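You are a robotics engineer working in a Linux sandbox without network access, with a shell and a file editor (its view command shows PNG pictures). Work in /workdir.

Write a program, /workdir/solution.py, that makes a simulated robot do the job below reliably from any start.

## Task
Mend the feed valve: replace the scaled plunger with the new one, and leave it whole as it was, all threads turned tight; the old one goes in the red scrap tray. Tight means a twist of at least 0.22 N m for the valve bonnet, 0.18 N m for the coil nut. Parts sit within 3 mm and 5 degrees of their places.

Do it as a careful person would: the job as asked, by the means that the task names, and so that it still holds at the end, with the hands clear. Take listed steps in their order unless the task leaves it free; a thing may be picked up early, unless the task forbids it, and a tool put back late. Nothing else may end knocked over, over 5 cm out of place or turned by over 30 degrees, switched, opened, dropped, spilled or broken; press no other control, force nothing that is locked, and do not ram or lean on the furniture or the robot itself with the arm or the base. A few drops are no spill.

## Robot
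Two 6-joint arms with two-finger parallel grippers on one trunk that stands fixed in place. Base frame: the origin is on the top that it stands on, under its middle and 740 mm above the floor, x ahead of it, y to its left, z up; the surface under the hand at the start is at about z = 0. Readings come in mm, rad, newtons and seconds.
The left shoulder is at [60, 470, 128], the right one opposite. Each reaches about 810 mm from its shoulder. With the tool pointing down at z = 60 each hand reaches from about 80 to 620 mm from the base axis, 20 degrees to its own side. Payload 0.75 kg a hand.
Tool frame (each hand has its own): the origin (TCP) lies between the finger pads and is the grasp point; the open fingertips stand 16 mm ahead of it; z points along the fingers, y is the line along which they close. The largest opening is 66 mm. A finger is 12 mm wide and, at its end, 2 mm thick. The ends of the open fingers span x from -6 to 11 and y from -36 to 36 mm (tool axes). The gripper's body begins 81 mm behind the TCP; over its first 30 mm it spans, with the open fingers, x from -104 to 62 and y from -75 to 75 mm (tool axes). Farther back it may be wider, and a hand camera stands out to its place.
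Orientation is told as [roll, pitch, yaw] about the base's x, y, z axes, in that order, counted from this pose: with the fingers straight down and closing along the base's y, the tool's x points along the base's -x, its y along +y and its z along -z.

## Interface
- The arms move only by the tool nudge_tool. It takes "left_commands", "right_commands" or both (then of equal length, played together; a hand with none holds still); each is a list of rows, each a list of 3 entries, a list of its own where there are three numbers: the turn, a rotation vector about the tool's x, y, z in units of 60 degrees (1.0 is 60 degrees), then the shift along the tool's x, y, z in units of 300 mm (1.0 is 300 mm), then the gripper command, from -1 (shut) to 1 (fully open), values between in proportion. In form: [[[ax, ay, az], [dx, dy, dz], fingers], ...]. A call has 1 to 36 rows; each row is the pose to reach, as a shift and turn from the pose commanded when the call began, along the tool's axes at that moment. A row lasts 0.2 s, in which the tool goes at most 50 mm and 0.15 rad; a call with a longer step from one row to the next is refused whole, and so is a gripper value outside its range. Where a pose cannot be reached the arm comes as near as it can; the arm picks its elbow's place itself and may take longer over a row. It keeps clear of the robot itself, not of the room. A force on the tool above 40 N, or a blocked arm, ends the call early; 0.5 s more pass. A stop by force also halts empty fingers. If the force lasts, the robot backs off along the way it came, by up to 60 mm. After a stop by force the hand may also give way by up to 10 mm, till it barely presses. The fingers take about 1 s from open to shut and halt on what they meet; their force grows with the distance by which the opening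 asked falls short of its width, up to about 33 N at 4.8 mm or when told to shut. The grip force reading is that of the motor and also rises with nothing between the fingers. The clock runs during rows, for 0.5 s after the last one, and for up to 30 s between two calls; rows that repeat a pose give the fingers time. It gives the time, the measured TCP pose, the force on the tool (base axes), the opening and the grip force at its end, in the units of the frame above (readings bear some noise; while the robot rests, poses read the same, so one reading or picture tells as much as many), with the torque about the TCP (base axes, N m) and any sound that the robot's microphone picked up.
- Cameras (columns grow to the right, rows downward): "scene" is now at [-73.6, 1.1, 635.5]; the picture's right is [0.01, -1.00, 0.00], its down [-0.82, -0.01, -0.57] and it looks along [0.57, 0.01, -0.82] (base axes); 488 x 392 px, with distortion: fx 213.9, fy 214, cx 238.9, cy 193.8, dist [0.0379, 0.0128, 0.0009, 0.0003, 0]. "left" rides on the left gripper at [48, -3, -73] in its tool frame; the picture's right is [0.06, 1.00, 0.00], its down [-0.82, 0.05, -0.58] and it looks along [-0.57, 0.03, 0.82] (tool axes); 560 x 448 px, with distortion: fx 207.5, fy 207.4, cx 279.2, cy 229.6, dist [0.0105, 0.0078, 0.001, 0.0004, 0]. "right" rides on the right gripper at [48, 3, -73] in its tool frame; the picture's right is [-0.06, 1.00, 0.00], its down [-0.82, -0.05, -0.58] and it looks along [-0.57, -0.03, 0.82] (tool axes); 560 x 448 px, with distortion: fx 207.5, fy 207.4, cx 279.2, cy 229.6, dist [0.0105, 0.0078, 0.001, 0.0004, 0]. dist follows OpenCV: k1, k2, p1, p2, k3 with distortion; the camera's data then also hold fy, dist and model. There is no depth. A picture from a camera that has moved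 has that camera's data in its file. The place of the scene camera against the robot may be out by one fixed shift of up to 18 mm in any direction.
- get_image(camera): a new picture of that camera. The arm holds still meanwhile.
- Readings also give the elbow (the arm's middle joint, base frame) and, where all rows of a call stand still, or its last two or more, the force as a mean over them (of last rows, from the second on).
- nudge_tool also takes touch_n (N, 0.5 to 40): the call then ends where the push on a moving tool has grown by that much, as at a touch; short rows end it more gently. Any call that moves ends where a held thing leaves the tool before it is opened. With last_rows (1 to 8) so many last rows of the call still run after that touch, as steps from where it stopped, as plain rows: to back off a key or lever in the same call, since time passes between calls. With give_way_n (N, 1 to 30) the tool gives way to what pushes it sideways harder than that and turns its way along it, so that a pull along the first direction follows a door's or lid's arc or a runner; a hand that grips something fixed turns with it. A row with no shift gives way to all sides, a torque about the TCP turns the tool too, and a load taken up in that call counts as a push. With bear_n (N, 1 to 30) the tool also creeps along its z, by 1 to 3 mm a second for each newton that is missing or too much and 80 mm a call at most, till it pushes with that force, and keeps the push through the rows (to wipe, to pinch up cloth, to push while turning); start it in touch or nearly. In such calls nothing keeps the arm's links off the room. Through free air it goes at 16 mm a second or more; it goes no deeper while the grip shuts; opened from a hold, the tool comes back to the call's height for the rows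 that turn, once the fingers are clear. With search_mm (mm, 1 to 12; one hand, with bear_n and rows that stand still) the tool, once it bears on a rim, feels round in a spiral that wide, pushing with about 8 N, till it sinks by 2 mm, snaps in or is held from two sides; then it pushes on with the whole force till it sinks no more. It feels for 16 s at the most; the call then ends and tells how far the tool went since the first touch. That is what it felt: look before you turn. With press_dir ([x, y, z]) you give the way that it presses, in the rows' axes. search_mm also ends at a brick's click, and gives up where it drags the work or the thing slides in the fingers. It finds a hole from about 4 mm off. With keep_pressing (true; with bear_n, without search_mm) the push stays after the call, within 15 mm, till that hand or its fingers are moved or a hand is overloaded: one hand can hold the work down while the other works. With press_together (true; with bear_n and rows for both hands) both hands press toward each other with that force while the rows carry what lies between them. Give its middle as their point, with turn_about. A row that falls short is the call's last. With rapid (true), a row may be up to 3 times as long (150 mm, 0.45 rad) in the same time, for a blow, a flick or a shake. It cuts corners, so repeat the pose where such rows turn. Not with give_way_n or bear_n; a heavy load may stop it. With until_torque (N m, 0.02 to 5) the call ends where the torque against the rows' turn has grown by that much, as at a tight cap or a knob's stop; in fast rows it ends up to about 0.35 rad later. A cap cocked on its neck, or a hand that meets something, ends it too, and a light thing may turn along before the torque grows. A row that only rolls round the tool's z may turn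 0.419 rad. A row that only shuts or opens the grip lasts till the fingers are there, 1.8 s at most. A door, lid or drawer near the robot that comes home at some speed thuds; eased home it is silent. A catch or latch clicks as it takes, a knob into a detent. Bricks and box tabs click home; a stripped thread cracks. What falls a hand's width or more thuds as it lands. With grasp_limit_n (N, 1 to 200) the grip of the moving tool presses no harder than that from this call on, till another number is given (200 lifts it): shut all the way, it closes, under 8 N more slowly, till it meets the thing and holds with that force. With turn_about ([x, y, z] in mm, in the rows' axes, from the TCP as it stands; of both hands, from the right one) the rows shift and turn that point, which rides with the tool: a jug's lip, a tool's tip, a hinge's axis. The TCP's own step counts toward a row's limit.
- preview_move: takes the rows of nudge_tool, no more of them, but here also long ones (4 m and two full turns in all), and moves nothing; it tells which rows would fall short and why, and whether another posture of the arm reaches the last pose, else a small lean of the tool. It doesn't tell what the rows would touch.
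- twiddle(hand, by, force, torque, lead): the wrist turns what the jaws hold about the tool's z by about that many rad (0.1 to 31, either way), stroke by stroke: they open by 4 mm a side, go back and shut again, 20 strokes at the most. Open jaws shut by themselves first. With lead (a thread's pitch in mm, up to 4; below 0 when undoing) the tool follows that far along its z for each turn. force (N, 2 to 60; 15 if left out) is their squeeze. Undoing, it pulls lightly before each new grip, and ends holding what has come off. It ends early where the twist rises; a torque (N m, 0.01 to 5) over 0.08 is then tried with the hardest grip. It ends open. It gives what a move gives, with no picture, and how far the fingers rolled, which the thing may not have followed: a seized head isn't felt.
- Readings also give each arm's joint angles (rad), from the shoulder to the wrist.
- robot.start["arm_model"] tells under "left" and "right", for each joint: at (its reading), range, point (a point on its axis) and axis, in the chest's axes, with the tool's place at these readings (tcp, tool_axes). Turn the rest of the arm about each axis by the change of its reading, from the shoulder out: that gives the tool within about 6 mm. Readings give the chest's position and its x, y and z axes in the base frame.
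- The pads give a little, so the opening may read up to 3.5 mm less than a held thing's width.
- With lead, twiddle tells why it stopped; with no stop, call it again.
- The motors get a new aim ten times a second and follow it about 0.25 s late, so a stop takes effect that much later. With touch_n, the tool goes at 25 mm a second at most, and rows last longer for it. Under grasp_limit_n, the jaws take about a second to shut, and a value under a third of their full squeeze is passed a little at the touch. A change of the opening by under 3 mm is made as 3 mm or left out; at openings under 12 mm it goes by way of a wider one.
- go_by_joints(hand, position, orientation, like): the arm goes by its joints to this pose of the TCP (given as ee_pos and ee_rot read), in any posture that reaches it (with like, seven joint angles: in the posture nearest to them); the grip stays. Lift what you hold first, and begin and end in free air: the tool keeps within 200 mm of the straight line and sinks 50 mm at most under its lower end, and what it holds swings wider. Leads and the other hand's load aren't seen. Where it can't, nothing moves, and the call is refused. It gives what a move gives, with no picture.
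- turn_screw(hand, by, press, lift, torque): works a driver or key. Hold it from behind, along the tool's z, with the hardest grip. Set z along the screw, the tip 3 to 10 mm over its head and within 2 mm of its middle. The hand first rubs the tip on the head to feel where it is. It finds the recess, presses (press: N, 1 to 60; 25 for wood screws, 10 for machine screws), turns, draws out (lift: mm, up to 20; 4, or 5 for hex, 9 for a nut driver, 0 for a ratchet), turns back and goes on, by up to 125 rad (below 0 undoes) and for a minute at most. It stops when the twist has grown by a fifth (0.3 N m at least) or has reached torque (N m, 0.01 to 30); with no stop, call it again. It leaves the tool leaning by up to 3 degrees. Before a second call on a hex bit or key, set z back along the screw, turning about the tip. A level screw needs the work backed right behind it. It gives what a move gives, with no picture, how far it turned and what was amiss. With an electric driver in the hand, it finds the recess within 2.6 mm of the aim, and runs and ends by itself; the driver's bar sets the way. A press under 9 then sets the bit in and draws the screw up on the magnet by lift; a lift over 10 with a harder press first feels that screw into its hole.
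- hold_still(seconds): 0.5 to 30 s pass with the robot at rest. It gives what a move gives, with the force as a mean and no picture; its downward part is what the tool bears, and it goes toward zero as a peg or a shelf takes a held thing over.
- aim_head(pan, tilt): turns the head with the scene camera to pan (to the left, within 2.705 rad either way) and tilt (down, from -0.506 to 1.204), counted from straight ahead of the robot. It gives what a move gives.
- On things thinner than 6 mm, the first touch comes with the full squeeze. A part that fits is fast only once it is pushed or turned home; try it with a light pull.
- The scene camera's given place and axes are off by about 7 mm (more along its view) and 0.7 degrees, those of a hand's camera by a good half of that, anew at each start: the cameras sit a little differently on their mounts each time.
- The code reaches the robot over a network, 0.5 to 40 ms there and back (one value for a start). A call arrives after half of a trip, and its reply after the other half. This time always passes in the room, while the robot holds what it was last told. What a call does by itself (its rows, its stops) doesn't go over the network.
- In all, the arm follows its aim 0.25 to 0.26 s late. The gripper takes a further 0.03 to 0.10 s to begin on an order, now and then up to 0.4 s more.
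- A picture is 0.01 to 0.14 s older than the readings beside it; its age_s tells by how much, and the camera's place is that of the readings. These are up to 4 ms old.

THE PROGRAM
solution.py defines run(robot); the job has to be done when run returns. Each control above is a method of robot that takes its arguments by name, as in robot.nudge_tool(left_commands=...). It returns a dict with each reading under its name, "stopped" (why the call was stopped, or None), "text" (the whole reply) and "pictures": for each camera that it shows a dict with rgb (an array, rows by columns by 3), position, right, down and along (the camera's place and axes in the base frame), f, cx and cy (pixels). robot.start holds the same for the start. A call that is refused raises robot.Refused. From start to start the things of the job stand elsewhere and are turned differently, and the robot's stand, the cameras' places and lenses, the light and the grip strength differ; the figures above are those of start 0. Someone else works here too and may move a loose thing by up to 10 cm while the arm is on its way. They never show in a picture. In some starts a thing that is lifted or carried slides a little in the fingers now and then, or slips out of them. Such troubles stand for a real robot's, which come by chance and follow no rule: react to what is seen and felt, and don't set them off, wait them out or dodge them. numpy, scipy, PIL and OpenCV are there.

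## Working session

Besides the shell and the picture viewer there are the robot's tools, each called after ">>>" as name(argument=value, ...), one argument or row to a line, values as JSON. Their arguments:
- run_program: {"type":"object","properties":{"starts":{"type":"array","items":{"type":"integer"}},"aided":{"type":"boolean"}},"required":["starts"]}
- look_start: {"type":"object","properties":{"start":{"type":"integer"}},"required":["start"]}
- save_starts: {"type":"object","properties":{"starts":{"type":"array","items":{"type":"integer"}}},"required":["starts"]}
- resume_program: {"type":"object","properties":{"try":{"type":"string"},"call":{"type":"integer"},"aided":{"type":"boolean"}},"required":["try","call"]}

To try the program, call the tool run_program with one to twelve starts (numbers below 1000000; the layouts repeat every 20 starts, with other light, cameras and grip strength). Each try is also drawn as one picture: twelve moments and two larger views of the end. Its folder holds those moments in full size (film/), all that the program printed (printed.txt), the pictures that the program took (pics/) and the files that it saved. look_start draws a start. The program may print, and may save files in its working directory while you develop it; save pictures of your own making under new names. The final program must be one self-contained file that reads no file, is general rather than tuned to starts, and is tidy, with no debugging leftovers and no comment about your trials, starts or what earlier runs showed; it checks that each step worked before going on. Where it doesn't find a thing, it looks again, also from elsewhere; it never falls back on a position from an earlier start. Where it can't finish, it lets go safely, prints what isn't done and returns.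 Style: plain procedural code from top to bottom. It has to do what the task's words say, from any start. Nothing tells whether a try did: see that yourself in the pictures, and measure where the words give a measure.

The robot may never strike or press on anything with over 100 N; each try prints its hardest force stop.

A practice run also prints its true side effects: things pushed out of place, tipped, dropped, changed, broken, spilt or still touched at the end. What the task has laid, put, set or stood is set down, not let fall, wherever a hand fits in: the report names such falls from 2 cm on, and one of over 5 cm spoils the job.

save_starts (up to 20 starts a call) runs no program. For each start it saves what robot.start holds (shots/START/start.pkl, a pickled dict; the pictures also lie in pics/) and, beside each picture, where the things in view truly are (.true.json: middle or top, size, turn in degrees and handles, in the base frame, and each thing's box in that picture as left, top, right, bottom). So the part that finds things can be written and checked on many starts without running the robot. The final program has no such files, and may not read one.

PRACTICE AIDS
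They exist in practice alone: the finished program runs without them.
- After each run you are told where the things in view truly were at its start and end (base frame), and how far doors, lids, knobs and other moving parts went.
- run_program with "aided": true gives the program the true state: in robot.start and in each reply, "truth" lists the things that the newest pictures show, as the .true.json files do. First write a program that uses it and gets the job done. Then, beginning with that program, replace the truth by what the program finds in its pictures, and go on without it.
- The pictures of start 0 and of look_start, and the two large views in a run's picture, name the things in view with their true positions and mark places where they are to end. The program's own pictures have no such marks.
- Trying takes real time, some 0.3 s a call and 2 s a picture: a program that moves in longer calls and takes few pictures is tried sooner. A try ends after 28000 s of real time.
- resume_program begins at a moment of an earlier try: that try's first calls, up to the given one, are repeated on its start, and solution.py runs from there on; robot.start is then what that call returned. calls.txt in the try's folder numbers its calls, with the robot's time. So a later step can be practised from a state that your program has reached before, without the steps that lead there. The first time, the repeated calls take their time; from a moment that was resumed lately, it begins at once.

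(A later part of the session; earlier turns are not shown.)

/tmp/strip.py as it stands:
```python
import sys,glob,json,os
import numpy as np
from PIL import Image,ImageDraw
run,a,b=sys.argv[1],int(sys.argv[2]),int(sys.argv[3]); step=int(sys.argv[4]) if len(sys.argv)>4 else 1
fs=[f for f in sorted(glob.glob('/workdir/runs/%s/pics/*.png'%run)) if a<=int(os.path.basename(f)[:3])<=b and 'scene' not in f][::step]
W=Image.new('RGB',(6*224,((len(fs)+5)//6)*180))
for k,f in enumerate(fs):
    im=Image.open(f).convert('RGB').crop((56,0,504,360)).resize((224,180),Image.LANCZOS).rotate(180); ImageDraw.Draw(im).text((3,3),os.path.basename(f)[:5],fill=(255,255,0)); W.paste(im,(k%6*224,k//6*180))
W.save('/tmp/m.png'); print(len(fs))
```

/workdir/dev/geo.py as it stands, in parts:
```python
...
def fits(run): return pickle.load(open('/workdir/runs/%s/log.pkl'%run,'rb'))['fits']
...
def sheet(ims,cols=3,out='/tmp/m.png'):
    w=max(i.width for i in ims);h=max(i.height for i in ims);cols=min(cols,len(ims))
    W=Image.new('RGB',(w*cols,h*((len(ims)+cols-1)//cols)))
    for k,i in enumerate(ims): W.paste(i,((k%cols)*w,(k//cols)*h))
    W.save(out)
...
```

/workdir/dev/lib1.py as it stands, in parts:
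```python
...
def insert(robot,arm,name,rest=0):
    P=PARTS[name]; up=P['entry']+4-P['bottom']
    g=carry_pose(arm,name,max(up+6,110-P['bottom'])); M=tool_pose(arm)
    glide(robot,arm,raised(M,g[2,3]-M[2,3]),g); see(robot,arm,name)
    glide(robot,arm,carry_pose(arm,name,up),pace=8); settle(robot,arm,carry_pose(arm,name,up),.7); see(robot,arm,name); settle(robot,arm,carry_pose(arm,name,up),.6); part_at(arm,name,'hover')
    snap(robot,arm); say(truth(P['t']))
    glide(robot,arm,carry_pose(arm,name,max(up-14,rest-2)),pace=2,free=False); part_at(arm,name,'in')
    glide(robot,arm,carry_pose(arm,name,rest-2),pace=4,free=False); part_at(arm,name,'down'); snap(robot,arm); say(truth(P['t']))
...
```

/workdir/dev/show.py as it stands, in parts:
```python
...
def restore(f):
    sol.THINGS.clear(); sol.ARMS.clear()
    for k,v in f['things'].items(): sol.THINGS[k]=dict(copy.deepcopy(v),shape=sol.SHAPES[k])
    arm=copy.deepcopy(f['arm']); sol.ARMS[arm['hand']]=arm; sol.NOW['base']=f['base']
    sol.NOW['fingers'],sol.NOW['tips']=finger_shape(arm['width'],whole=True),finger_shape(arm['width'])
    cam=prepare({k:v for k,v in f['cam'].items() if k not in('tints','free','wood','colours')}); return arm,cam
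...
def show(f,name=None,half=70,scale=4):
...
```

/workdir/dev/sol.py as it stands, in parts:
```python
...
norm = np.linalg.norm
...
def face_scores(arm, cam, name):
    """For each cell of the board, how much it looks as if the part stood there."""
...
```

>>> run_program(
  starts=[36,37,39,40,41,42,43,44,45,46,47,48],
)

```text
start 36: the program ran to its end; ended at 786 s after 511 calls; force stops 0; side effects: none; picture: runs/052_start36/film.png
truly, at the start (base frame, mm): new plunger middle [309.0, -280.0, 38.0], turned -71.0 degrees; valve coil middle [360.0, -20.0, 101.0], turned -90.0 degrees; coil washer middle [355.0, -20.0, 126.0], turned -90.0 degrees; valve bonnet middle [355.0, -20.0, 102.0], turned -90.0 degrees; coil nut middle [355.0, -20.0, 137.0], turned -90.0 degrees; red scrap tray top [405.0, 190.0, 16.0], turned -180.0 degrees; feed valve body middle [355.0, -20.0, 43.0], turned -90.0 degrees; valve kit board middle [355.0, -20.0, 14.0], turned -90.0 degrees; red scrap tray middle [405.0, 190.0, 26.0], turned -90.0 degrees; valve leaflet middle [648.0, 191.0, 133.0], turned -90.0 degrees; red plug middle [224.0, 438.0, 7.0], turned -90.0 degrees
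truly, at the end (base frame, mm): valve coil middle [360.0, -19.0, 101.0], turned -91.0 degrees; coil washer middle [356.0, -19.0, 126.0], turned -96.0 degrees; valve bonnet middle [355.0, -20.0, 102.0], turned -51.0 degrees; coil nut middle [355.0, -20.0, 137.0], turned 25.0 degrees; scaled plunger middle [406.0, 192.0, 42.0], turned -90.0 degrees; red scrap tray top [405.0, 190.0, 16.0], turned -180.0 degrees; red plug middle [224.0, 438.0, 7.0], turned -90.0 degrees; red plug middle [224.0, 462.0, 7.0], turned -90.0 degrees; yellow plug middle [224.0, 485.0, 7.0], turned -90.0 degrees; red scrap tray middle [405.0, 190.0, 26.0], turned -90.0 degrees; yellow plug middle [224.0, 509.0, 7.0], turned -90.0 degrees; red lead middle [381.0, 451.0, 3.0]; green plug middle [224.0, 532.0, 7.0], turned -90.0 degrees; blue work t-shirt middle [358.0, -558.0, 48.0], its own corners (two of the hem, then the upper outer ends) [[349.0, -465.0, 9.0], [377.0, -568.0, 6.0], [228.0, -477.0, 16.0], [417.0, -489.0, 5.0]], the middle of its top edge [326.0, -667.0, 9.0], 12% lying open; yellow lead middle [381.0, 498.0, 3.0]; green plug middle [224.0, 556.0, 7.0], turned -90.0 degrees
bonnet: twist 0.52 N m, 0.0 mm above its place
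nut: twist 0.40 N m, 0.0 mm above its place
The valve is mended.

start 37: the program ran to its end; ended at 812 s after 536 calls; force stops 0; side effects: none; picture: runs/052_start37/film.png
truly, at the start (base frame, mm): new plunger middle [275.0, -202.0, 38.0], turned -17.0 degrees; valve coil middle [360.0, -20.0, 101.0], turned -90.0 degrees; coil washer middle [355.0, -20.0, 126.0], turned -90.0 degrees; valve bonnet middle [355.0, -20.0, 102.0], turned -90.0 degrees; coil nut middle [355.0, -20.0, 137.0], turned -90.0 degrees; red scrap tray top [405.0, 190.0, 16.0], turned -180.0 degrees; feed valve body middle [355.0, -20.0, 43.0], turned -90.0 degrees; valve kit board middle [355.0, -20.0, 14.0], turned -90.0 degrees; red scrap tray middle [405.0, 190.0, 26.0], turned -90.0 degrees; valve leaflet middle [637.0, 195.0, 133.0], turned -90.0 degrees; red plug middle [224.0, 438.0, 7.0], turned -90.0 degrees
truly, at the end (base frame, mm): valve coil middle [359.0, -20.0, 101.0], turned -92.0 degrees; coil washer middle [356.0, -21.0, 126.0], turned -89.0 degrees; valve bonnet middle [355.0, -20.0, 102.0], turned -15.0 degrees; coil nut middle [355.0, -20.0, 137.0], turned 86.0 degrees; scaled plunger middle [408.0, 189.0, 42.0], turned -91.0 degrees; red scrap tray top [405.0, 190.0, 16.0], turned -180.0 degrees; red plug middle [224.0, 438.0, 7.0], turned -90.0 degrees; red plug middle [224.0, 462.0, 7.0], turned -90.0 degrees; yellow plug middle [224.0, 485.0, 7.0], turned -90.0 degrees; yellow plug middle [224.0, 509.0, 7.0], turned -90.0 degrees; red lead middle [381.0, 451.0, 3.0]; red scrap tray middle [405.0, 190.0, 26.0], turned -90.0 degrees; green plug middle [224.0, 532.0, 7.0], turned -90.0 degrees; yellow lead middle [381.0, 498.0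, 3.0]; green plug middle [224.0, 556.0, 7.0], turned -90.0 degrees; blue work t-shirt middle [358.0, -558.0, 48.0], its own corners (two of the hem, then the upper outer ends) [[349.0, -465.0, 9.0], [377.0, -568.0, 6.0], [228.0, -477.0, 16.0], [417.0, -489.0, 5.0]], the middle of its top edge [326.0, -667.0, 9.0], 12% lying open
  [205] STOPPED stopped in row 6 (right hand): the held thing left the tool; the commanded pose is now the measured one
the bonnet has slipped out; looking for it
bonnet: twist 0.50 N m, 0.0 mm above its place
nut: twist 0.41 N m, 0.0 mm above its place
The valve is mended.

start 39: the program ran to its end; ended at 782 s after 495 calls; force stops 0; side effects: none; picture: runs/052_start39/film.png
truly, at the start (base frame, mm): new plunger middle [284.0, -179.0, 38.0], turned -109.0 degrees; valve coil middle [360.0, -20.0, 101.0], turned -90.0 degrees; coil washer middle [355.0, -20.0, 126.0], turned -90.0 degrees; valve bonnet middle [355.0, -20.0, 102.0], turned -90.0 degrees; coil nut middle [355.0, -20.0, 137.0], turned -90.0 degrees; red scrap tray top [405.0, 190.0, 16.0], turned -180.0 degrees; feed valve body middle [355.0, -20.0, 43.0], turned -90.0 degrees; valve kit board middle [355.0, -20.0, 14.0], turned -90.0 degrees; red scrap tray middle [405.0, 190.0, 26.0], turned -90.0 degrees; red plug middle [224.0, 438.0, 7.0], turned -90.0 degrees; valve leaflet middle [647.0, 160.0, 133.0], turned -90.0 degrees
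truly, at the end (base frame, mm): valve coil middle [359.0, -21.0, 101.0], turned -91.0 degrees; coil washer middle [355.0, -21.0, 126.0], turned -94.0 degrees; valve bonnet middle [355.0, -20.0, 102.0], turned 15.0 degrees; coil nut middle [355.0, -20.0, 137.0], turned 52.0 degrees; scaled plunger middle [407.0, 188.0, 42.0], turned -89.0 degrees; red scrap tray top [406.0, 189.0, 16.0], turned 180.0 degrees; red plug middle [224.0, 438.0, 7.0], turned -90.0 degrees; red plug middle [224.0, 462.0, 7.0], turned -90.0 degrees; red scrap tray middle [406.0, 189.0, 26.0], turned -90.0 degrees; yellow plug middle [224.0, 485.0, 7.0], turned -90.0 degrees; red lead middle [381.0, 450.0, 3.0]; yellow plug middle [224.0, 509.0, 7.0], turned -90.0 degrees; blue work t-shirt middle [358.0, -558.0, 48.0], its own corners (two of the hem, then the upper outer ends) [[349.0, -465.0, 9.0], [377.0, -569.0, 6.0], [228.0, -478.0, 16.0], [417.0, -489.0, 5.0]], the middle of its top edge [325.0, -667.0, 9.0], 12% lying open; green plug middle [224.0, 532.0, 7.0], turned -90.0 degrees; yellow lead middle [381.0, 498.0, 3.0]; white laundry tote middle [335.0, -566.0, 38.0], turned -180.0 degrees
bonnet: twist 0.49 N m, 0.0 mm above its place
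nut: twist 0.38 N m, 0.0 mm above its place
The valve is mended.

start 40: the program ran to its end; ended at 756 s after 471 calls; force stops 0; side effects: none; picture: runs/052_start40/film.png
truly, at the start (base frame, mm): new plunger middle [271.0, -237.0, 38.0], turned 171.0 degrees; valve coil middle [360.0, -20.0, 101.0], turned -90.0 degrees; coil washer middle [355.0, -20.0, 126.0], turned -90.0 degrees; valve bonnet middle [355.0, -20.0, 102.0], turned -90.0 degrees; coil nut middle [355.0, -20.0, 137.0], turned -90.0 degrees; red scrap tray top [405.0, 190.0, 16.0], turned -180.0 degrees; feed valve body middle [355.0, -20.0, 43.0], turned -90.0 degrees; red scrap tray middle [405.0, 190.0, 26.0], turned -90.0 degrees; valve kit board middle [355.0, -20.0, 14.0], turned -90.0 degrees; valve leaflet middle [643.0, 208.0, 133.0], turned -89.0 degrees; red plug middle [224.0, 438.0, 7.0], turned -90.0 degrees; red lead middle [381.0, 450.0, 3.0]; red plug middle [224.0, 462.0, 7.0], turned -90.0 degrees
truly, at the end (base frame, mm): valve coil middle [359.0, -21.0, 101.0], turned -91.0 degrees; coil washer middle [355.0, -19.0, 126.0], turned -94.0 degrees; valve bonnet middle [355.0, -20.0, 102.0], turned -42.0 degrees; coil nut middle [355.0, -20.0, 137.0], turned -28.0 degrees; scaled plunger middle [405.0, 190.0, 42.0], turned -89.0 degrees; red scrap tray top [406.0, 189.0, 16.0], turned 180.0 degrees; red plug middle [224.0, 438.0, 7.0], turned -90.0 degrees; red plug middle [224.0, 462.0, 7.0], turned -90.0 degrees; yellow plug middle [224.0, 485.0, 7.0], turned -90.0 degrees; yellow plug middle [224.0, 509.0, 7.0], turned -90.0 degrees; green plug middle [224.0, 532.0, 7.0], turned -90.0 degrees; red lead middle [381.0, 450.0, 3.0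]; green plug middle [224.0, 556.0, 7.0], turned -90.0 degrees; red scrap tray middle [406.0, 189.0, 26.0], turned -90.0 degrees; yellow lead middle [381.0, 498.0, 3.0]; blue plug middle [224.0, 579.0, 7.0], turned -90.0 degrees
  [92] STOPPED stopped in row 7 (right hand): the held thing left the tool; the commanded pose is now the measured one
the nut has slipped out; looking for it
bonnet: twist 0.67 N m, 0.0 mm above its place
nut: twist 0.38 N m, 0.0 mm above its place
The valve is mended.

start 41: the program ran to its end; ended at 766 s after 498 calls; force stops 0; side effects: none; picture: runs/052_start41/film.png
truly, at the start (base frame, mm): new plunger middle [328.0, -254.0, 38.0], turned -54.0 degrees; valve coil middle [360.0, -20.0, 101.0], turned -90.0 degrees; coil washer middle [355.0, -20.0, 126.0], turned -90.0 degrees; valve bonnet middle [355.0, -20.0, 102.0], turned -90.0 degrees; coil nut middle [355.0, -20.0, 137.0], turned -90.0 degrees; red scrap tray top [405.0, 190.0, 16.0], turned -180.0 degrees; red scrap tray middle [405.0, 190.0, 26.0], turned -90.0 degrees; feed valve body middle [355.0, -20.0, 43.0], turned -90.0 degrees; valve kit board middle [355.0, -20.0, 14.0], turned -90.0 degrees; valve leaflet middle [642.0, 188.0, 133.0], turned -90.0 degrees; red lead middle [381.0, 450.0, 3.0]; red plug middle [224.0, 438.0, 7.0], turned -90.0 degrees; red plug middle [224.0, 462.0, 7.0], turned -90.0 degrees
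truly, at the end (base frame, mm): new plunger middle [355.0, -20.0, 84.0], turned -39.0 degrees; valve coil middle [360.0, -20.0, 101.0], turned -92.0 degrees; coil washer middle [355.0, -21.0, 126.0], turned -97.0 degrees; valve bonnet middle [355.0, -20.0, 102.0], turned 15.0 degrees; coil nut middle [355.0, -20.0, 137.0], turned -136.0 degrees; scaled plunger middle [405.0, 190.0, 42.0], turned -88.0 degrees; red scrap tray top [405.0, 190.0, 16.0], turned 180.0 degrees; red plug middle [224.0, 438.0, 7.0], turned -90.0 degrees; red plug middle [224.0, 462.0, 7.0], turned -90.0 degrees; yellow plug middle [224.0, 485.0, 7.0], turned -90.0 degrees; red lead middle [381.0, 450.0, 3.0]; red scrap tray middle [405.0, 190.0, 26.0], turned -90.0 degrees; yellow plug middle [224.0, 509.0, 7.0], turned -90.0 degrees; yellow lead middle [381.0, 498.0, 3.0]; green plug middle [224.0, 532.0, 7.0], turned -90.0 degrees; green plug middle [224.0, 556.0, 7.0], turned -90.0 degrees
bonnet: twist 0.59 N m, 0.0 mm above its place
nut: twist 0.38 N m, 0.0 mm above its place
The valve is mended.

start 42: the program ran to its end; ended at 801 s after 505 calls; force stops 0; side effects: none; picture: runs/052_start42/film.png
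truly, at the start (base frame, mm): new plunger middle [260.0, -250.0, 38.0], turned 125.0 degrees; valve coil middle [360.0, -20.0, 101.0], turned -90.0 degrees; coil washer middle [355.0, -20.0, 126.0], turned -90.0 degrees; valve bonnet middle [355.0, -20.0, 102.0], turned -90.0 degrees; coil nut middle [355.0, -20.0, 137.0], turned -90.0 degrees; red scrap tray top [405.0, 190.0, 16.0], turned -180.0 degrees; feed valve body middle [355.0, -20.0, 43.0], turned -90.0 degrees; valve kit board middle [355.0, -20.0, 14.0], turned -90.0 degrees; red scrap tray middle [405.0, 190.0, 26.0], turned -90.0 degrees; valve leaflet middle [637.0, 195.0, 133.0], turned -90.0 degrees; red plug middle [224.0, 438.0, 7.0], turned -90.0 degrees
truly, at the end (base frame, mm): valve coil middle [359.0, -21.0, 101.0], turned -91.0 degrees; coil washer middle [354.0, -21.0, 126.0], turned -84.0 degrees; valve bonnet middle [355.0, -20.0, 102.0], turned -42.0 degrees; coil nut middle [355.0, -20.0, 137.0], turned 149.0 degrees; scaled plunger middle [405.0, 193.0, 42.0], turned -90.0 degrees; red scrap tray top [405.0, 190.0, 16.0], turned -180.0 degrees; red plug middle [224.0, 438.0, 7.0], turned -90.0 degrees; red plug middle [224.0, 462.0, 7.0], turned -90.0 degrees; red scrap tray middle [405.0, 190.0, 26.0], turned -90.0 degrees; yellow plug middle [224.0, 485.0, 7.0], turned -90.0 degrees; red lead middle [381.0, 451.0, 3.0]; yellow plug middle [224.0, 509.0, 7.0], turned -90.0 degrees; blue work t-shirt middle [358.0, -558.0, 48.0], its own corners (two of the hem, then the upper outer ends) [[349.0, -465.0, 9.0], [377.0, -568.0, 6.0], [228.0, -477.0, 16.0], [417.0, -489.0, 5.0]], the middle of its top edge [326.0, -667.0, 9.0], 12% lying open; green plug middle [224.0, 532.0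, 7.0], turned -90.0 degrees; yellow lead middle [381.0, 498.0, 3.0]; white laundry tote middle [335.0, -566.0, 38.0], turned -180.0 degrees
bonnet: twist 0.60 N m, 0.0 mm above its place
nut: twist 0.40 N m, 0.0 mm above its place
The valve is mended.

start 43: the program ran to its end; ended at 731 s after 467 calls; force stops 0; side effects: none; picture: runs/052_start43/film.png
truly, at the start (base frame, mm): new plunger middle [299.0, -128.0, 38.0], turned -34.0 degrees; valve coil middle [360.0, -20.0, 101.0], turned -90.0 degrees; coil washer middle [355.0, -20.0, 126.0], turned -90.0 degrees; valve bonnet middle [355.0, -20.0, 102.0], turned -90.0 degrees; coil nut middle [355.0, -20.0, 137.0], turned -90.0 degrees; red scrap tray top [405.0, 190.0, 16.0], turned -180.0 degrees; feed valve body middle [355.0, -20.0, 43.0], turned -90.0 degrees; valve kit board middle [355.0, -20.0, 14.0], turned -90.0 degrees; red scrap tray middle [405.0, 190.0, 26.0], turned -90.0 degrees; valve leaflet middle [637.0, 195.0, 133.0], turned -90.0 degrees
truly, at the end (base frame, mm): valve coil middle [360.0, -20.0, 101.0], turned -91.0 degrees; coil washer middle [356.0, -20.0, 126.0], turned -97.0 degrees; valve bonnet middle [355.0, -20.0, 102.0], turned 9.0 degrees; coil nut middle [355.0, -20.0, 137.0], turned 6.0 degrees; scaled plunger middle [406.0, 189.0, 42.0], turned -89.0 degrees; red scrap tray top [405.0, 190.0, 16.0], turned -180.0 degrees; red plug middle [224.0, 438.0, 7.0], turned -90.0 degrees; red plug middle [224.0, 462.0, 7.0], turned -90.0 degrees; yellow plug middle [224.0, 485.0, 7.0], turned -90.0 degrees; red scrap tray middle [405.0, 190.0, 26.0], turned -90.0 degrees; yellow plug middle [224.0, 509.0, 7.0], turned -90.0 degrees;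 red lead middle [381.0, 451.0, 3.0]; green plug middle [224.0, 532.0, 7.0], turned -90.0 degrees; blue work t-shirt middle [358.0, -558.0, 48.0], its own corners (two of the hem, then the upper outer ends) [[349.0, -465.0, 9.0], [377.0, -568.0, 6.0], [228.0, -477.0, 16.0], [417.0, -489.0, 5.0]], the middle of its top edge [326.0, -667.0, 9.0], 12% lying open; yellow lead middle [381.0, 498.0, 3.0]; green plug middle [224.0, 556.0, 7.0], turned -90.0 degrees
bonnet: twist 0.52 N m, 0.0 mm above its place
nut: twist 0.38 N m, 0.0 mm above its place
The valve is mended.

start 44: the program ran to its end; ended at 753 s after 495 calls; force stops 0; side effects: none; picture: runs/052_start44/film.png
truly, at the start (base frame, mm): new plunger middle [265.0, -200.0, 38.0], turned -66.0 degrees; valve coil middle [360.0, 30.0, 101.0], turned -90.0 degrees; coil washer middle [355.0, 30.0, 126.0], turned -90.0 degrees; valve bonnet middle [355.0, 30.0, 102.0], turned -90.0 degrees; coil nut middle [355.0, 30.0, 137.0], turned -90.0 degrees; red scrap tray top [405.0, 240.0, 16.0], turned -180.0 degrees; feed valve body middle [355.0, 30.0, 43.0], turned -90.0 degrees; red scrap tray middle [405.0, 240.0, 26.0], turned -90.0 degrees; valve kit board middle [355.0, 30.0, 14.0], turned -90.0 degrees; valve leaflet middle [647.0, 264.0, 133.0], turned -90.0 degrees; blue work t-shirt middle [358.0, -508.0, 48.0], its own corners (two of the hem, then the upper outer ends) [[349.0, -415.0, 9.0], [377.0, -519.0, 6.0], [228.0, -428.0, 16.0], [417.0, -439.0, 5.0]], the middle of its top edge [325.0, -617.0, 9.0], 12% lying open; red plug middle [224.0, 488.0, 7.0], turned -90.0 degrees
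truly, at the end (base frame, mm): valve coil middle [359.0, 30.0, 101.0], turned -91.0 degrees; coil washer middle [355.0, 30.0, 126.0], turned -96.0 degrees; valve bonnet middle [355.0, 30.0, 102.0], turned -4.0 degrees; coil nut middle [355.0, 30.0, 137.0], turned 66.0 degrees; scaled plunger middle [405.0, 239.0, 42.0], turned -89.0 degrees; red scrap tray top [405.0, 240.0, 16.0], turned -180.0 degrees; red scrap tray middle [405.0, 240.0, 26.0], turned -90.0 degrees; red plug middle [224.0, 488.0, 7.0], turned -90.0 degrees; blue work t-shirt middle [358.0, -508.0, 48.0], its own corners (two of the hem, then the upper outer ends) [[349.0, -415.0, 9.0], [377.0, -519.0, 6.0], [228.0, -428.0, 16.0], [417.0, -439.0, 5.0]], the middle of its top edge [325.0, -617.0, 9.0], 12% lying open; red plug middle [224.0, 512.0, 7.0], turned -90.0 degrees; white laundry tote middle [335.0, -516.0, 38.0], turned -180.0 degrees; red lead middle [381.0, 500.0, 3.0]; yellow plug middle [224.0, 535.0, 7.0], turned -90.0 degrees; yellow plug middle [224.0, 559.0, 7.0], turned -90.0 degrees; yellow lead middle [381.0, 548.0, 3.0]; green plug middle [224.0, 582.0, 7.0], turned -90.0 degrees
bonnet: twist 0.67 N m, 0.0 mm above its place
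  [419] STOPPED stopped in row 2 (left hand): it sank and bears again, or is held from two sides; the commanded pose is now the measured one
nut: twist 0.41 N m, 0.0 mm above its place
The valve is mended.

start 45: the program ran to its end; ended at 835 s after 546 calls; force stops 0; side effects: none; picture: runs/052_start45/film.png
truly, at the start (base frame, mm): new plunger middle [287.0, -272.0, 38.0], turned -36.0 degrees; valve coil middle [360.0, -20.0, 101.0], turned -90.0 degrees; coil washer middle [355.0, -20.0, 126.0], turned -90.0 degrees; valve bonnet middle [355.0, -20.0, 102.0], turned -90.0 degrees; coil nut middle [355.0, -20.0, 137.0], turned -90.0 degrees; red scrap tray top [405.0, 190.0, 16.0], turned -180.0 degrees; feed valve body middle [355.0, -20.0, 43.0], turned -90.0 degrees; red scrap tray middle [405.0, 190.0, 26.0], turned -90.0 degrees; valve kit board middle [355.0, -20.0, 14.0], turned -90.0 degrees; valve leaflet middle [644.0, 198.0, 133.0], turned -91.0 degrees; red lead middle [381.0, 450.0, 3.0]; red plug middle [224.0, 438.0, 7.0], turned -90.0 degrees; red plug middle [224.0, 462.0, 7.0], turned -90.0 degrees
truly, at the end (base frame, mm): valve coil middle [359.0, -20.0, 101.0], turned -88.0 degrees; coil washer middle [355.0, -19.0, 126.0], turned -100.0 degrees; valve bonnet middle [355.0, -20.0, 102.0], turned 18.0 degrees; coil nut middle [355.0, -20.0, 137.0], turned 84.0 degrees; scaled plunger middle [406.0, 190.0, 42.0], turned -89.0 degrees; red scrap tray top [405.0, 190.0, 16.0], turned -180.0 degrees; red plug middle [224.0, 438.0, 7.0], turned -90.0 degrees; red plug middle [224.0, 462.0, 7.0], turned -90.0 degrees; red scrap tray middle [405.0, 190.0, 26.0], turned -90.0 degrees; yellow plug middle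 [224.0, 485.0, 7.0], turned -90.0 degrees; red lead middle [381.0, 450.0, 3.0]; yellow plug middle [224.0, 509.0, 7.0], turned -90.0 degrees; blue work t-shirt middle [358.0, -558.0, 48.0], its own corners (two of the hem, then the upper outer ends) [[349.0, -465.0, 9.0], [377.0, -569.0, 6.0], [228.0, -478.0, 16.0], [417.0, -489.0, 5.0]], the middle of its top edge [325.0, -667.0, 9.0], 12% lying open; green plug middle [224.0, 532.0, 7.0], turned -90.0 degrees; yellow lead middle [381.0, 498.0, 3.0]; white laundry tote middle [335.0, -566.0, 38.0], turned -180.0 degrees
the new plunger could not be picked up; looking for it
bonnet: twist 0.58 N m, 0.0 mm above its place
nut: twist 0.38 N m, 0.0 mm above its place
The valve is mended.

start 46: the program ran to its end; ended at 715 s after 456 calls; force stops 0; side effects: none; picture: runs/052_start46/film.png
truly, at the start (base frame, mm): new plunger middle [275.0, 2.0, 38.0], turned 3.0 degrees; valve coil middle [360.0, -20.0, 101.0], turned -90.0 degrees; coil washer middle [355.0, -20.0, 126.0], turned -90.0 degrees; valve bonnet middle [355.0, -20.0, 102.0], turned -90.0 degrees; coil nut middle [355.0, -20.0, 137.0], turned -90.0 degrees; red scrap tray top [405.0, 190.0, 16.0], turned -180.0 degrees; feed valve body middle [355.0, -20.0, 43.0], turned -90.0 degrees; red scrap tray middle [405.0, 190.0, 26.0], turned -90.0 degrees; valve kit board middle [355.0, -20.0, 14.0], turned -90.0 degrees; valve leaflet middle [646.0, 189.0, 133.0], turned -90.0 degrees; red plug middle [224.0, 438.0, 7.0], turned -90.0 degrees; red lead middle [381.0, 450.0, 3.0]; red plug middle [224.0, 462.0, 7.0], turned -90.0 degrees
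truly, at the end (base frame, mm): new plunger middle [355.0, -21.0, 84.0], turned -12.0 degrees; valve coil middle [359.0, -21.0, 101.0], turned -91.0 degrees; coil washer middle [356.0, -20.0, 126.0], turned -96.0 degrees; valve bonnet middle [355.0, -20.0, 102.0], turned 16.0 degrees; coil nut middle [355.0, -20.0, 137.0], turned 27.0 degrees; scaled plunger middle [406.0, 190.0, 42.0], turned -89.0 degrees; red scrap tray top [406.0, 189.0, 16.0], turned -180.0 degrees; red plug middle [224.0, 438.0, 7.0], turned -90.0 degrees; red plug middle [224.0, 462.0, 7.0], turned -90.0 degrees; yellow plug middle [224.0, 485.0, 7.0], turned -90.0 degrees; yellow plug middle [224.0, 509.0, 7.0], turned -90.0 degrees; red scrap tray middle [406.0, 189.0, 26.0], turned -90.0 degrees; red lead middle [381.0, 450.0, 3.0]; green plug middle [224.0, 532.0, 7.0], turned -90.0 degrees; yellow lead middle [381.0, 498.0, 3.0]; green plug middle [224.0, 556.0, 7.0], turned -90.0 degrees
bonnet: twist 0.59 N m, 0.0 mm above its place
nut: twist 0.38 N m, 0.0 mm above its place
The valve is mended.

start 47: the program ran to its end; ended at 731 s after 467 calls; force stops 0; side effects: none; picture: runs/052_start47/film.png
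truly, at the start (base frame, mm): new plunger middle [261.0, -77.0, 38.0], turned -177.0 degrees; valve coil middle [360.0, -20.0, 101.0], turned -90.0 degrees; coil washer middle [355.0, -20.0, 126.0], turned -90.0 degrees; valve bonnet middle [355.0, -20.0, 102.0], turned -90.0 degrees; coil nut middle [355.0, -20.0, 137.0], turned -90.0 degrees; red scrap tray top [405.0, 190.0, 16.0], turned -180.0 degrees; feed valve body middle [355.0, -20.0, 43.0], turned -90.0 degrees; red scrap tray middle [405.0, 190.0, 26.0], turned -90.0 degrees; valve kit board middle [355.0, -20.0, 14.0], turned -90.0 degrees; valve leaflet middle [637.0, 195.0, 133.0], turned -90.0 degrees; red plug middle [224.0, 438.0, 7.0], turned -90.0 degrees; red lead middle [381.0, 451.0, 3.0]
truly, at the end (base frame, mm): new plunger middle [355.0, -21.0, 84.0], turned -178.0 degrees; valve coil middle [359.0, -19.0, 101.0], turned -91.0 degrees; coil washer middle [355.0, -20.0, 126.0], turned -95.0 degrees; valve bonnet middle [355.0, -20.0, 102.0], turned -51.0 degrees; coil nut middle [355.0, -20.0, 137.0], turned 90.0 degrees; scaled plunger middle [407.0, 189.0, 42.0], turned -89.0 degrees; red scrap tray top [406.0, 190.0, 16.0], turned -180.0 degrees; red plug middle [224.0, 438.0, 7.0], turned -90.0 degrees; red plug middle [224.0, 462.0, 7.0], turned -90.0 degrees; yellow plug middle [224.0, 485.0, 7.0], turned -90.0 degrees; red scrap tray middle [406.0, 190.0, 26.0], turned -90.0 degrees; yellow plug middle [224.0, 509.0, 7.0], turned -90.0 degrees; red lead middle [381.0, 451.0, 3.0]; green plug middle [224.0, 532.0, 7.0], turned -90.0 degrees; yellow lead middle [381.0, 498.0, 3.0]; blue work t-shirt middle [358.0, -558.0, 48.0], its own corners (two of the hem, then the upper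 outer ends) [[349.0, -465.0, 9.0], [377.0, -568.0, 6.0], [228.0, -477.0, 16.0], [417.0, -489.0, 5.0]], the middle of its top edge [326.0, -667.0, 9.0], 12% lying open
bonnet: twist 0.56 N m, 0.0 mm above its place
nut: twist 0.39 N m, 0.0 mm above its place
The valve is mended.

start 48: the program ran to its end; ended at 695 s after 439 calls; force stops 0; side effects: none; picture: runs/052_start48/film.png
truly, at the start (base frame, mm): new plunger middle [291.0, -53.0, 38.0], turned 60.0 degrees; valve coil middle [360.0, -70.0, 101.0], turned -90.0 degrees; coil washer middle [355.0, -70.0, 126.0], turned -90.0 degrees; valve bonnet middle [355.0, -70.0, 102.0], turned -90.0 degrees; coil nut middle [355.0, -70.0, 137.0], turned -90.0 degrees; red scrap tray top [405.0, 140.0, 16.0], turned -180.0 degrees; feed valve body middle [355.0, -70.0, 43.0], turned -90.0 degrees; red scrap tray middle [405.0, 140.0, 26.0], turned -90.0 degrees; valve kit board middle [355.0, -70.0, 14.0], turned -90.0 degrees; valve leaflet middle [637.0, 145.0, 133.0], turned -90.0 degrees; red plug middle [224.0, 388.0, 7.0], turned -90.0 degrees; red plug middle [224.0, 412.0, 7.0], turned -90.0 degrees; red lead middle [381.0, 400.0, 3.0]
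truly, at the end (base frame, mm): new plunger middle [355.0, -70.0, 84.0], turned 60.0 degrees; valve coil middle [359.0, -71.0, 101.0], turned -91.0 degrees; coil washer middle [354.0, -71.0, 126.0], turned -94.0 degrees; valve bonnet middle [355.0, -70.0, 102.0], turned 19.0 degrees; coil nut middle [355.0, -70.0, 137.0], turned 82.0 degrees; scaled plunger middle [406.0, 140.0, 42.0], turned -89.0 degrees; red scrap tray top [406.0, 139.0, 16.0], turned -180.0 degrees; red plug middle [224.0, 388.0, 7.0], turned -90.0 degrees; red plug middle [224.0, 412.0, 7.0], turned -90.0 degrees; yellow plug middle [224.0, 435.0, 7.0], turned -90.0 degrees; yellow plug middle [224.0, 459.0, 7.0], turned -90.0 degrees; green plug middle [224.0, 482.0, 7.0], turned -90.0 degrees; red lead middle [381.0, 400.0, 3.0]; green plug middle [224.0, 506.0, 7.0], turned -90.0 degrees; yellow lead middle [381.0, 448.0, 3.0]; blue plug middle [224.0, 529.0, 7.0], turned -90.0 degrees
bonnet: twist 0.56 N m, 0.0 mm above its place
nut: twist 0.38 N m, 0.0 mm above its place
The valve is mended.
```

```bash
cd /workdir; grep -n "" runs/052_start45/trace.txt | sed -n '/scrap/,/put_on/p' | cut -c1-170 | head -80
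```

```text
107:[205] > scrap l+old plunger
108:[207] spot_tray l+old plunger = True [ 50.25 210.75]
109:[207] > set_down l+old plunger
110:[209] inspect l+old plunger old plunger = True boa 0.47 old 0.75 at [ 50.5 210.   31.9] tilt [-0.1  0.3] inhand [ 3.2 -0.1 -0.6]
111:[214] inspect l old plunger = True boa 0.78 old 0.72 at [ 51.8 210.1  16. ] tilt [-0. -0.]
112:[215] > pick_up r new plunger
113:[218] spot r new plunger = True boa 0.94 new 0.30 at [   4.8 -222.9   12. ] tilt [-0.  0.]
114:[220] spot r new plunger = True boa 0.92 bod 0.82 new 0.27 at [  11.2 -217.3   12. ] tilt [0. 0.]
115:[222] spot r new plunger = True boa 0.84 bod 0.79 new 0.28 at [  12.2 -216.4   12. ] tilt [0. 0.]
116:[224] inspect r new plunger = False boa 0.90 new 0.29 at [  12.2 -216.4   12. ] tilt [0. 0.]
117:[226] spot r new plunger = True boa 0.90 bod 0.79 new 0.28 at [  14.2 -215.5   12. ] tilt [0. 0.]
118:[228] inspect r new plunger = False boa 0.94 new 0.16 at [  14.2 -215.5   12. ] tilt [0. 0.]
119:[230] spot r new plunger = True boa 0.84 new 0.32 at [  15.4 -213.9   12. ] tilt [0. 0.]
120:[232] inspect r new plunger = False boa 0.92 new 0.30 at [  15.4 -213.9   12. ] tilt [0. 0.]
121:[234] spot r new plunger = True boa 0.87 new 0.27 at [  14.3 -213.4   12. ] tilt [-0. -0.]
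122:[236] inspect r new plunger = True boa 0.92 new 0.30 at [  13.9 -213.8   12. ] tilt [-0. -0.]
123:[237] settle r = True [ 0.5 -0.  -0.2]
124:[239] take_hold r new plunger = False 34.0
125:[239] > find_again r new plunger
126:[240] > retrieve r new plunger
127:[240] > search r new plunger
128:[242] take_bearings r = True boa 0.72 bod 0.74
129:[242] make_out r new plunger = False boa 0.72 bod 0.75 new 0.87 k0 yaw -0 mid [  13.9 -213.8   38.5] ax [0. 0. 1.]
130:[242] make_out r new plunger = True boa 0.72 bod 0.74 new 0.45 k0 yaw -0 mid [  36.3 -248.7   38.5] ax [0. 0. 1.]
131:[242] > pick_up_fallen r new plunger
132:[243] no axes
133:[243] > search r new plunger
134:[245] take_bearings r = True boa 0.89 bod 0.70
135:[245] make_out r new plunger = False boa 0.89 bod 0.72 new 0.25 k0 yaw -0 mid [  36.3 -248.7   38.5] ax [0. 0. 1.]
136:[245] make_out r new plunger = False boa 0.89 bod 0.71 new 0.29 k0 yaw -0 mid [  36.3 -248.7   38.5] ax [0. 0. 1.]
137:[245] make_out r new plunger = False boa 0.89 bod 0.70 new 0.26 k0 yaw -0 mid [  36.3 -248.7   38.5] ax [0. 0. 1.]
138:[245] make_out r new plunger = False boa 0.89 bod 0.71 new 0.15 k0 yaw -0 mid [  36.3 -248.7   38.5] ax [0. 0. 1.]
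139:[247] take_bearings r = True boa 0.91
140:[247] make_out r new plunger = True boa 0.91 new 0.47 k0 yaw -1 mid [  67.9 -239.8   38.3] ax [ 0.02 -0.07  1.  ]
141:[247] > pick_up_fallen r new plunger
142:[248] axes yaw -0.52 lean 0.00
143:[250] take_bearings r = True boa 1.00
144:[250] make_out r new plunger = False boa 1.00 new 0.24 k0 yaw -1 mid [  67.9 -239.8   38.3] ax [ 0.02 -0.07  1.  ]
145:[250] > search r new plunger
146:[252] take_bearings r = True boa 0.91
147:[252] make_out r new plunger = False boa 0.91 new 0.41 k0 yaw -1 mid [  67.9 -239.8   38.3] ax [ 0.02 -0.07  1.  ]
148:[252] make_out r new plunger = False boa 0.91 new 0.17 k0 yaw -1 mid [  67.9 -239.8   38.3] ax [ 0.02 -0.07  1.  ]
149:[252] make_out r new plunger = False boa 0.91 new 0.34 k0 yaw -1 mid [  67.9 -239.8   38.3] ax [ 0.02 -0.07  1.  ]
150:[254] take_bearings r = True boa 0.73 bod 0.84
151:[254] make_out r new plunger = True boa 0.73 bod 0.83 new 0.73 k0 yaw -0 mid [ -67.8 -253.2   38.5] ax [-0.  0.  1.]
152:[254] > pick_up_fallen r new plunger
153:[255] axes yaw -0.00 lean 0.00
154:[257] take_bearings r = True boa 0.97 bod 0.49
155:[257] make_out r new plunger = True boa 0.96 new 0.50 k0 yaw -1 mid [ -67.6 -252.4   38.4] ax [-0.  0.  1.]
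156:[258] settle r = True [ 0.  -0.4 -1.1]
157:[260] inspect r+new plunger new plunger = True boa 0.70 new 0.68 at [ -67.4 -251.9   12. ] tilt [ 0.1 -0. ] inhand [ 3.1  0.3 -3.5]
158:[260] take_hold r new plunger = True 12.8
159:[260] > park r+new plunger
160:[262] is_bare r+new plunger = True [ -75. -225.]
161:[262] > set_down r+new plunger
162:[264] inspect r+new plunger new plunger = True boa 0.58 bod 0.20 new 0.74 at [ -75.  -225.4   26.3] tilt [-0.1  0.1] inhand [ 3.1  0.3 -3.9]
163:[268] > pick_up r new plunger
164:[271] spot r new plunger = True boa 0.92 new 0.53 at [ -75.  -224.9   12. ] tilt [0. 0.]
165:[273] inspect r new plunger = True boa 0.84 new 0.56 at [ -75.4 -225.3   12. ] tilt [ 0. -0.]
166:[274] settle r = True [0.5 0.4 0.4]
167:[276] inspect r+new plunger new plunger = True boa 0.50 new 0.61 at [ -76.2 -225.2   11.9] tilt [-0.1  0. ] inhand [ 4.   0.3 -0.3]
168:[276] take_hold r new plunger = True 12.8
169:[276] > install r+new plunger
170:[276] > put_on r+new plunger
```

```bash
cd /workdir; grep -n "new plunger" runs/052_start45/trace.txt | head -5; sed -n 1,22p runs/052_start45/trace.txt | cut -c1-150; ls runs/052_start45/pics | head -40 | tr '\n' ' '; cat dev/show.py | head -60; sed -n '/^MARKS/,/^$/p' src/20_shapes.py
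```

```text
18:[25] > search r new plunger
20:[27] spot r new plunger = True boa 0.81 bod 0.82 bon 0.35 coi 1.00 new 0.42 at [ -68.1 -250.2   12. ] tilt [0. 0.]
112:[215] > pick_up r new plunger
113:[218] spot r new plunger = True boa 0.94 new 0.30 at [   4.8 -222.9   12. ] tilt [-0.  0.]
114:[220] spot r new plunger = True boa 0.92 bod 0.82 new 0.27 at [  11.2 -217.3   12. ] tilt [0. 0.]
[2] > calibrate l
[4] find_fingertips l = True tip 1.00
[4] take_bearings l = True boa 0.59 bod 0.78 bon 0.54 coi 0.69 was 0.77 nut 0.70
[6] take_bearings l = True boa 0.74 bod 0.60 bon 0.37 coi 0.58
[8] take_bearings l = True boa 0.63 bod 0.80 bon 0.44 coi 0.75 was 0.73 nut 0.64
[10] take_bearings l = True boa 0.77 bod 0.72 bon 0.41 coi 0.76 was 0.85 nut 0.72
[12] take_bearings l = True boa 0.69 bod 0.76 bon 0.63 coi 0.91 was 0.59 nut 0.78
[12] > search l tray
[14] take_bearings l = True boa 0.66 bod 0.64 bon 0.26
[14] spot_tray l = True [ 50.25 210.  ]
[15] > calibrate r
[17] find_fingertips r = True tip 0.99
[17] take_bearings r = True boa 0.71 bod 0.90 bon 0.64 coi 0.98 was 0.80 nut 0.92
[19] take_bearings r = True boa 0.82 bod 0.73 bon 0.46 coi 0.89
[21] take_bearings r = True boa 0.75 bod 0.93 bon 0.65 coi 0.97 was 0.90 nut 0.93
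[23] take_bearings r = True boa 0.85 bod 0.79 bon 0.50 coi 0.96 was 0.95 nut 0.90
[25] take_bearings r = True boa 0.80 bod 0.88 bon 0.76 coi 0.98 was 0.92 nut 0.85
[25] > search r new plunger
[27] take_bearings r = True boa 0.80 bod 0.83 bon 0.41 coi 1.00
[27] spot r new plunger = True boa 0.81 bod 0.82 bon 0.35 coi 1.00 new 0.42 at [ -68.1 -250.2   12. ] tilt [0. 0.]
[27] > take_off r nut
[30] inspect r nut = True boa 0.65 bod 0.77 bon 0.64 coi 0.85 was 0.92 nut 0.88 at [  0.2   0.1 130.2] tilt [0. 0.]
000_left.json 000_left.png 000_right.json 000_right.png 000_scene.json 000_scene.png 005_left.json 005_left.png 007_left.json 007_left.png 010_left.json 010_left.png 012_left.json 012_left.png 015_left.json 015_left.png 017_left.json 017_left.png 021_right.json 021_right.png 024_right.json 024_right.png 026_right.json 026_right.png 029_right.json 029_right.png 031_right.json 031_right.png 034_right.json 034_right.png 037_right.json 037_right.png 040_right.json 040_right.png 107_right.json 107_right.png 111_right.json 111_right.png 115_right.json 115_right.png import sys; sys.path.insert(0,'/workdir/dev')
from geo import *
import copy
def restore(f):
    sol.THINGS.clear(); sol.ARMS.clear()
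    for k,v in f['things'].items(): sol.THINGS[k]=dict(copy.deepcopy(v),shape=sol.SHAPES[k])
    arm=copy.deepcopy(f['arm']); sol.ARMS[arm['hand']]=arm; sol.NOW['base']=f['base']
    sol.NOW['fingers'],sol.NOW['tips']=finger_shape(arm['width'],whole=True),finger_shape(arm['width'])
    cam=prepare({k:v for k,v in f['cam'].items() if k not in('tints','free','wood','colours')}); return arm,cam
def dotted(f):
    arm,cam=restore(f); view=sol.view_of(arm,f['errors'],f['poses']); dots={}
    for k in f['quality']:
        O=sol.outline_in(cam,view,k)
        if len(O)>5:
            t,n,w=match_edges(cam,view[k][1],O,1); P=apply(view[k][1],O[:,:3]); uv=project(cam,P)
            dots[k]=np.c_[uv,((uv-t)*n).sum(1)/np.maximum(1,125/P[:,2]),w]
    return dict(f,view={k:v[1] for k,v in view.items()},dots=dots)
def show(f,name=None,half=70,scale=4):
    f=dotted(f)
    names=[k for k in f['quality'] if k!='tips']
    name=name or names[-1]
    shp=lambda k: SHAPES[k]
    M=f['view'][name]; z=PARTS[name]['grip']-15 if name in PARTS else 60
    c=project(f['cam'],apply(M,(0,0,z)))
    x0,y0=int(c[0]-half),int(c[1]-half)
    im=Image.fromarray(f['cam']['rgb']).crop((x0,y0,x0+2*half,y0+2*half)).resize((int(2*half*scale),)*2,Image.BICUBIC); raw=im.copy(); d=ImageDraw.Draw(im)
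    for k,D in f['dots'].items():
        for u,v,m,w in D:
            x,y=(u-x0+.5)*scale,(v-y0+.5)*scale
            col=(0,255,0) if abs(m)<.8 and w>.5 else (255,255,0) if abs(m)<.8 else (255,0,0)
            if k!=name: col=tuple(c//2+(60 if i==2 else 0) for i,c in enumerate(col))
            d.ellipse((x-1,y-1,x+1,y+1),fill=col)
    im=im.rotate(180); ImageDraw.Draw(im).text((3,3),'%d %s %.2f'%(f['n'],name,f['quality'].get(name,0)),fill=(255,255,0)); return im,raw.rotate(180)
if __name__=='__main__':
    import argparse
    a=argparse.ArgumentParser();a.add_argument('run');a.add_argument('n',nargs='+',type=int);a.add_argument('--half',type=int,default=60);a.add_argument('-s',type=float,default=4);a.add_argument('--raw',action='store_true');a.add_argument('-c',type=int,default=3);a.add_argument('--name')
    a=a.parse_args(); F=fits(a.run); ims=[]
    for n in a.n:
        f=[f for f in F if f['n']==n][-1]; im,raw=show(f,a.name,a.half,a.s); ims+= [im,raw] if a.raw else [im]
    sheet(ims,a.c)
MARKS = {
    "nut": [("brass", 143.5, 6, 12.5, 1), ("brass", 143.5, 17, 22, -1)],
    "washer": [("green", 129.4, 7, 16, 1), ("green", 129.4, 20, 25, -1)],
    "coil": [("black", 121.8, 12, 20, 1), ("black", 121.8, 33, 38, -1)],
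    "bonnet": [("brass", 78.8, 13, 19.5, 0.7), ("steel", 120.6, 0, 8, 0.5), ("brass", 78.8, 27, 32, -0.7)],
    "old plunger": PLUNGER_MARKS,
    "new plunger": PLUNGER_MARKS,
}
BOARD_TOP, TRAY_FLOOR = 12.0, 16.0
```

```bash
cd /workdir; python3 /tmp/strip.py 052_start45 216 256
```

```text
10
```

View /tmp/m.png

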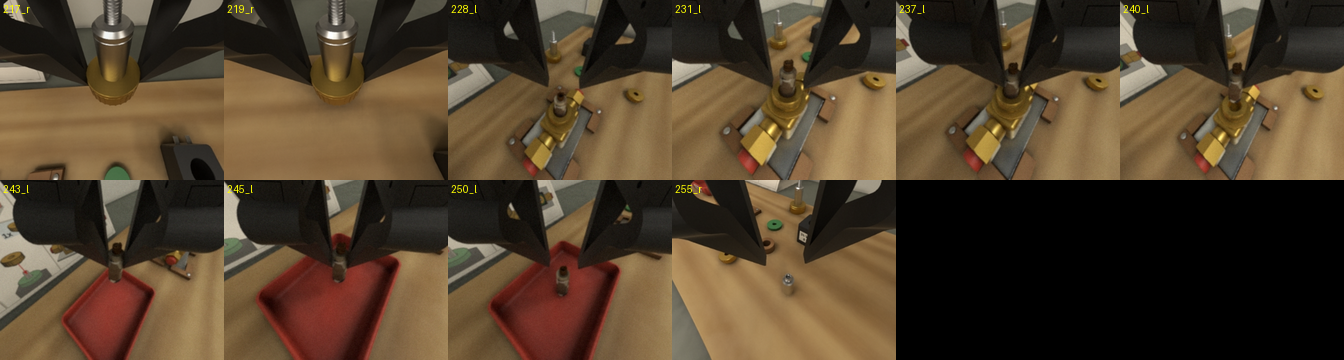

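```bash
cd /workdir; sed -n '/^PLUNGER/,/^MARKS/p' src/20_shapes.py | head -40; cat dev/geo.py | head -40; cat > /tmp/t.py <<'E'
import sys; sys.path.insert(0,'/workdir/dev')
from show import *
F=fits('052_start45')
ims=[]
for n in (218,220,224):
    f=[f for f in F if f['n']==n][-1]
    im,raw=show(f,'new plunger',190,1.1); ims+=[im]
    arm,cam=restore(f)
    if n==218:
        s=sol.face_scores(arm,cam,'new plunger')
        for p in ((-68,-252),(5,-223)):
            m=norm(sol.PLANE-p,axis=2)<10; print(p,s[m].max())
sheet(ims,3)
E
python3 /tmp/t.py
```

```text
PLUNGER = dict(bottom=58.5, width=14, grip=99, entry=74, rests=(26.5, 6.9), colour="dull")
PARTS = {
    "nut": dict(bottom=129.7, width=28.3, grip=149, entry=145, rests=(8.8, 14.15, 5.0), colour="brass",
                travel=7.8, turn=39.0, tight=0.18),
    "washer": dict(bottom=121.8, width=36, grip=138.8, entry=145, rests=(3.8,), colour="green"),
    "coil": dict(bottom=78.6, width=44, grip=103, entry=145, rests=(21.6,), colour="black"),
    "bonnet": dict(bottom=58, width=43, grip=79, entry=111, rests=(10.4, 23.2), colour="brass",
                   slope=0.26, neck=(100, 20), travel=6.0, turn=18.8, tight=0.22),
    "old plunger": PLUNGER,
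    "new plunger": PLUNGER,
}
PAD_MIDDLE = 3.8
# Rings that tell a standing part: colour, height, inner and outer radius, weight.
PLUNGER_MARKS = [("steel", 102, 0, 6, 1), ("steel", 102, 10, 15, -1), ("brass", 70, 0, 25, -2)]
MARKS = {
import sys,pickle; sys.path.insert(0,'/workdir/dev')
from sol import *
import sol
from PIL import Image,ImageDraw
np.set_printoptions(linewidth=200,suppress=True,precision=2)
def fits(run): return pickle.load(open('/workdir/runs/%s/log.pkl'%run,'rb'))['fits']
def get(run,n):
    f=[f for f in fits(run) if f['n']==n][-1]; f['cam']=prepare(f['cam']); return f
def draw(cam,items,centre=None,half=70,scale=5,occ=(),tag='',dots=None):
    """items: [(shape,M)]"""
    if centre is None: centre=project(cam,items[0][1][:3,3])
    x0,y0=int(centre[0]-half),int(centre[1]-half)
    im=Image.fromarray(cam['rgb']).crop((x0,y0,x0+2*half,y0+2*half)).resize((int(2*half*scale),)*2,Image.BICUBIC); d=ImageDraw.Draw(im)
    for k,(sh,M) in enumerate(items):
        O=outline(cam,sh,M,[o for j,o in enumerate(items) if j!=k]+list(occ))
        for u,v in project(cam,apply(M,O[:,:3])):
            x,y=(u-x0+.5)*scale,(v-y0+.5)*scale; d.ellipse((x-1,y-1,x+1,y+1),fill=[(0,255,255),(255,0,255),(0,255,0),(255,255,0)][k%4])
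    im=im.rotate(180); ImageDraw.Draw(im).text((3,3),tag,fill=(255,255,0)); return im
def sheet(ims,cols=3,out='/tmp/m.png'):
    w=max(i.width for i in ims);h=max(i.height for i in ims);cols=min(cols,len(ims))
    W=Image.new('RGB',(w*cols,h*((len(ims)+cols-1)//cols)))
    for k,i in enumerate(ims): W.paste(i,((k%cols)*w,(k//cols)*h))
    W.save(out)
def occl(f): return [(finger_shape(f['width'],True),f['view']['fingers'])]
def geofit(make,p,obs,sig=1.0,reaches=(2,1.5,1,1,1)):
    """make(p,i)->(shape,Mlocal); obs: [(cam,M,occ)]"""
    keys=list(p); x0=np.array([p[k] for k in keys],float); x=x0.copy()
    for reach in reaches:
        H=np.eye(len(x))/sig**2; g=H@(x-x0); q=[]
        for i,(cam,M,occ) in enumerate(obs):
            sh,L=make(dict(zip(keys,x)),i,None); O=outline(cam,sh,M@L,occ)
            if len(O)<5: continue
            t,n,w=match_edges(cam,M@L,O,reach); cnt=[s['cnt'] for s in sh]
            def pts(x):
                sh,L=make(dict(zip(keys,x)),i,cnt); P=np.array([sh[int(o[9])]['E'][int(o[10]),:3]+o[6:9]*sh[int(o[9])]['E'][int(o[10]),12] for o in O])
                return ((project(cam,apply(M@L,P))-t)*n).sum(1)
            m=pts(x); J=np.array([(pts(x+0.05*e)-m)/0.05 for e in np.eye(len(x))]).T
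            ww=w/(1+(m/(0.45*reach))**2)**2; H+=(J.T*ww)@J; g+=(J.T*ww)@m; q.append((w*(abs(m)<.8)).mean())
        x-=np.linalg.solve(H,g)
    print({k:'%.2f±%.2f'%(v,s) for k,v,s in zip(keys,x,np.sqrt(np.diag(inv(H))))},np.round(q,2)); return dict(zip(keys,x))
(-68, -252) 0.92766756
(5, -223) 0.7773136
```

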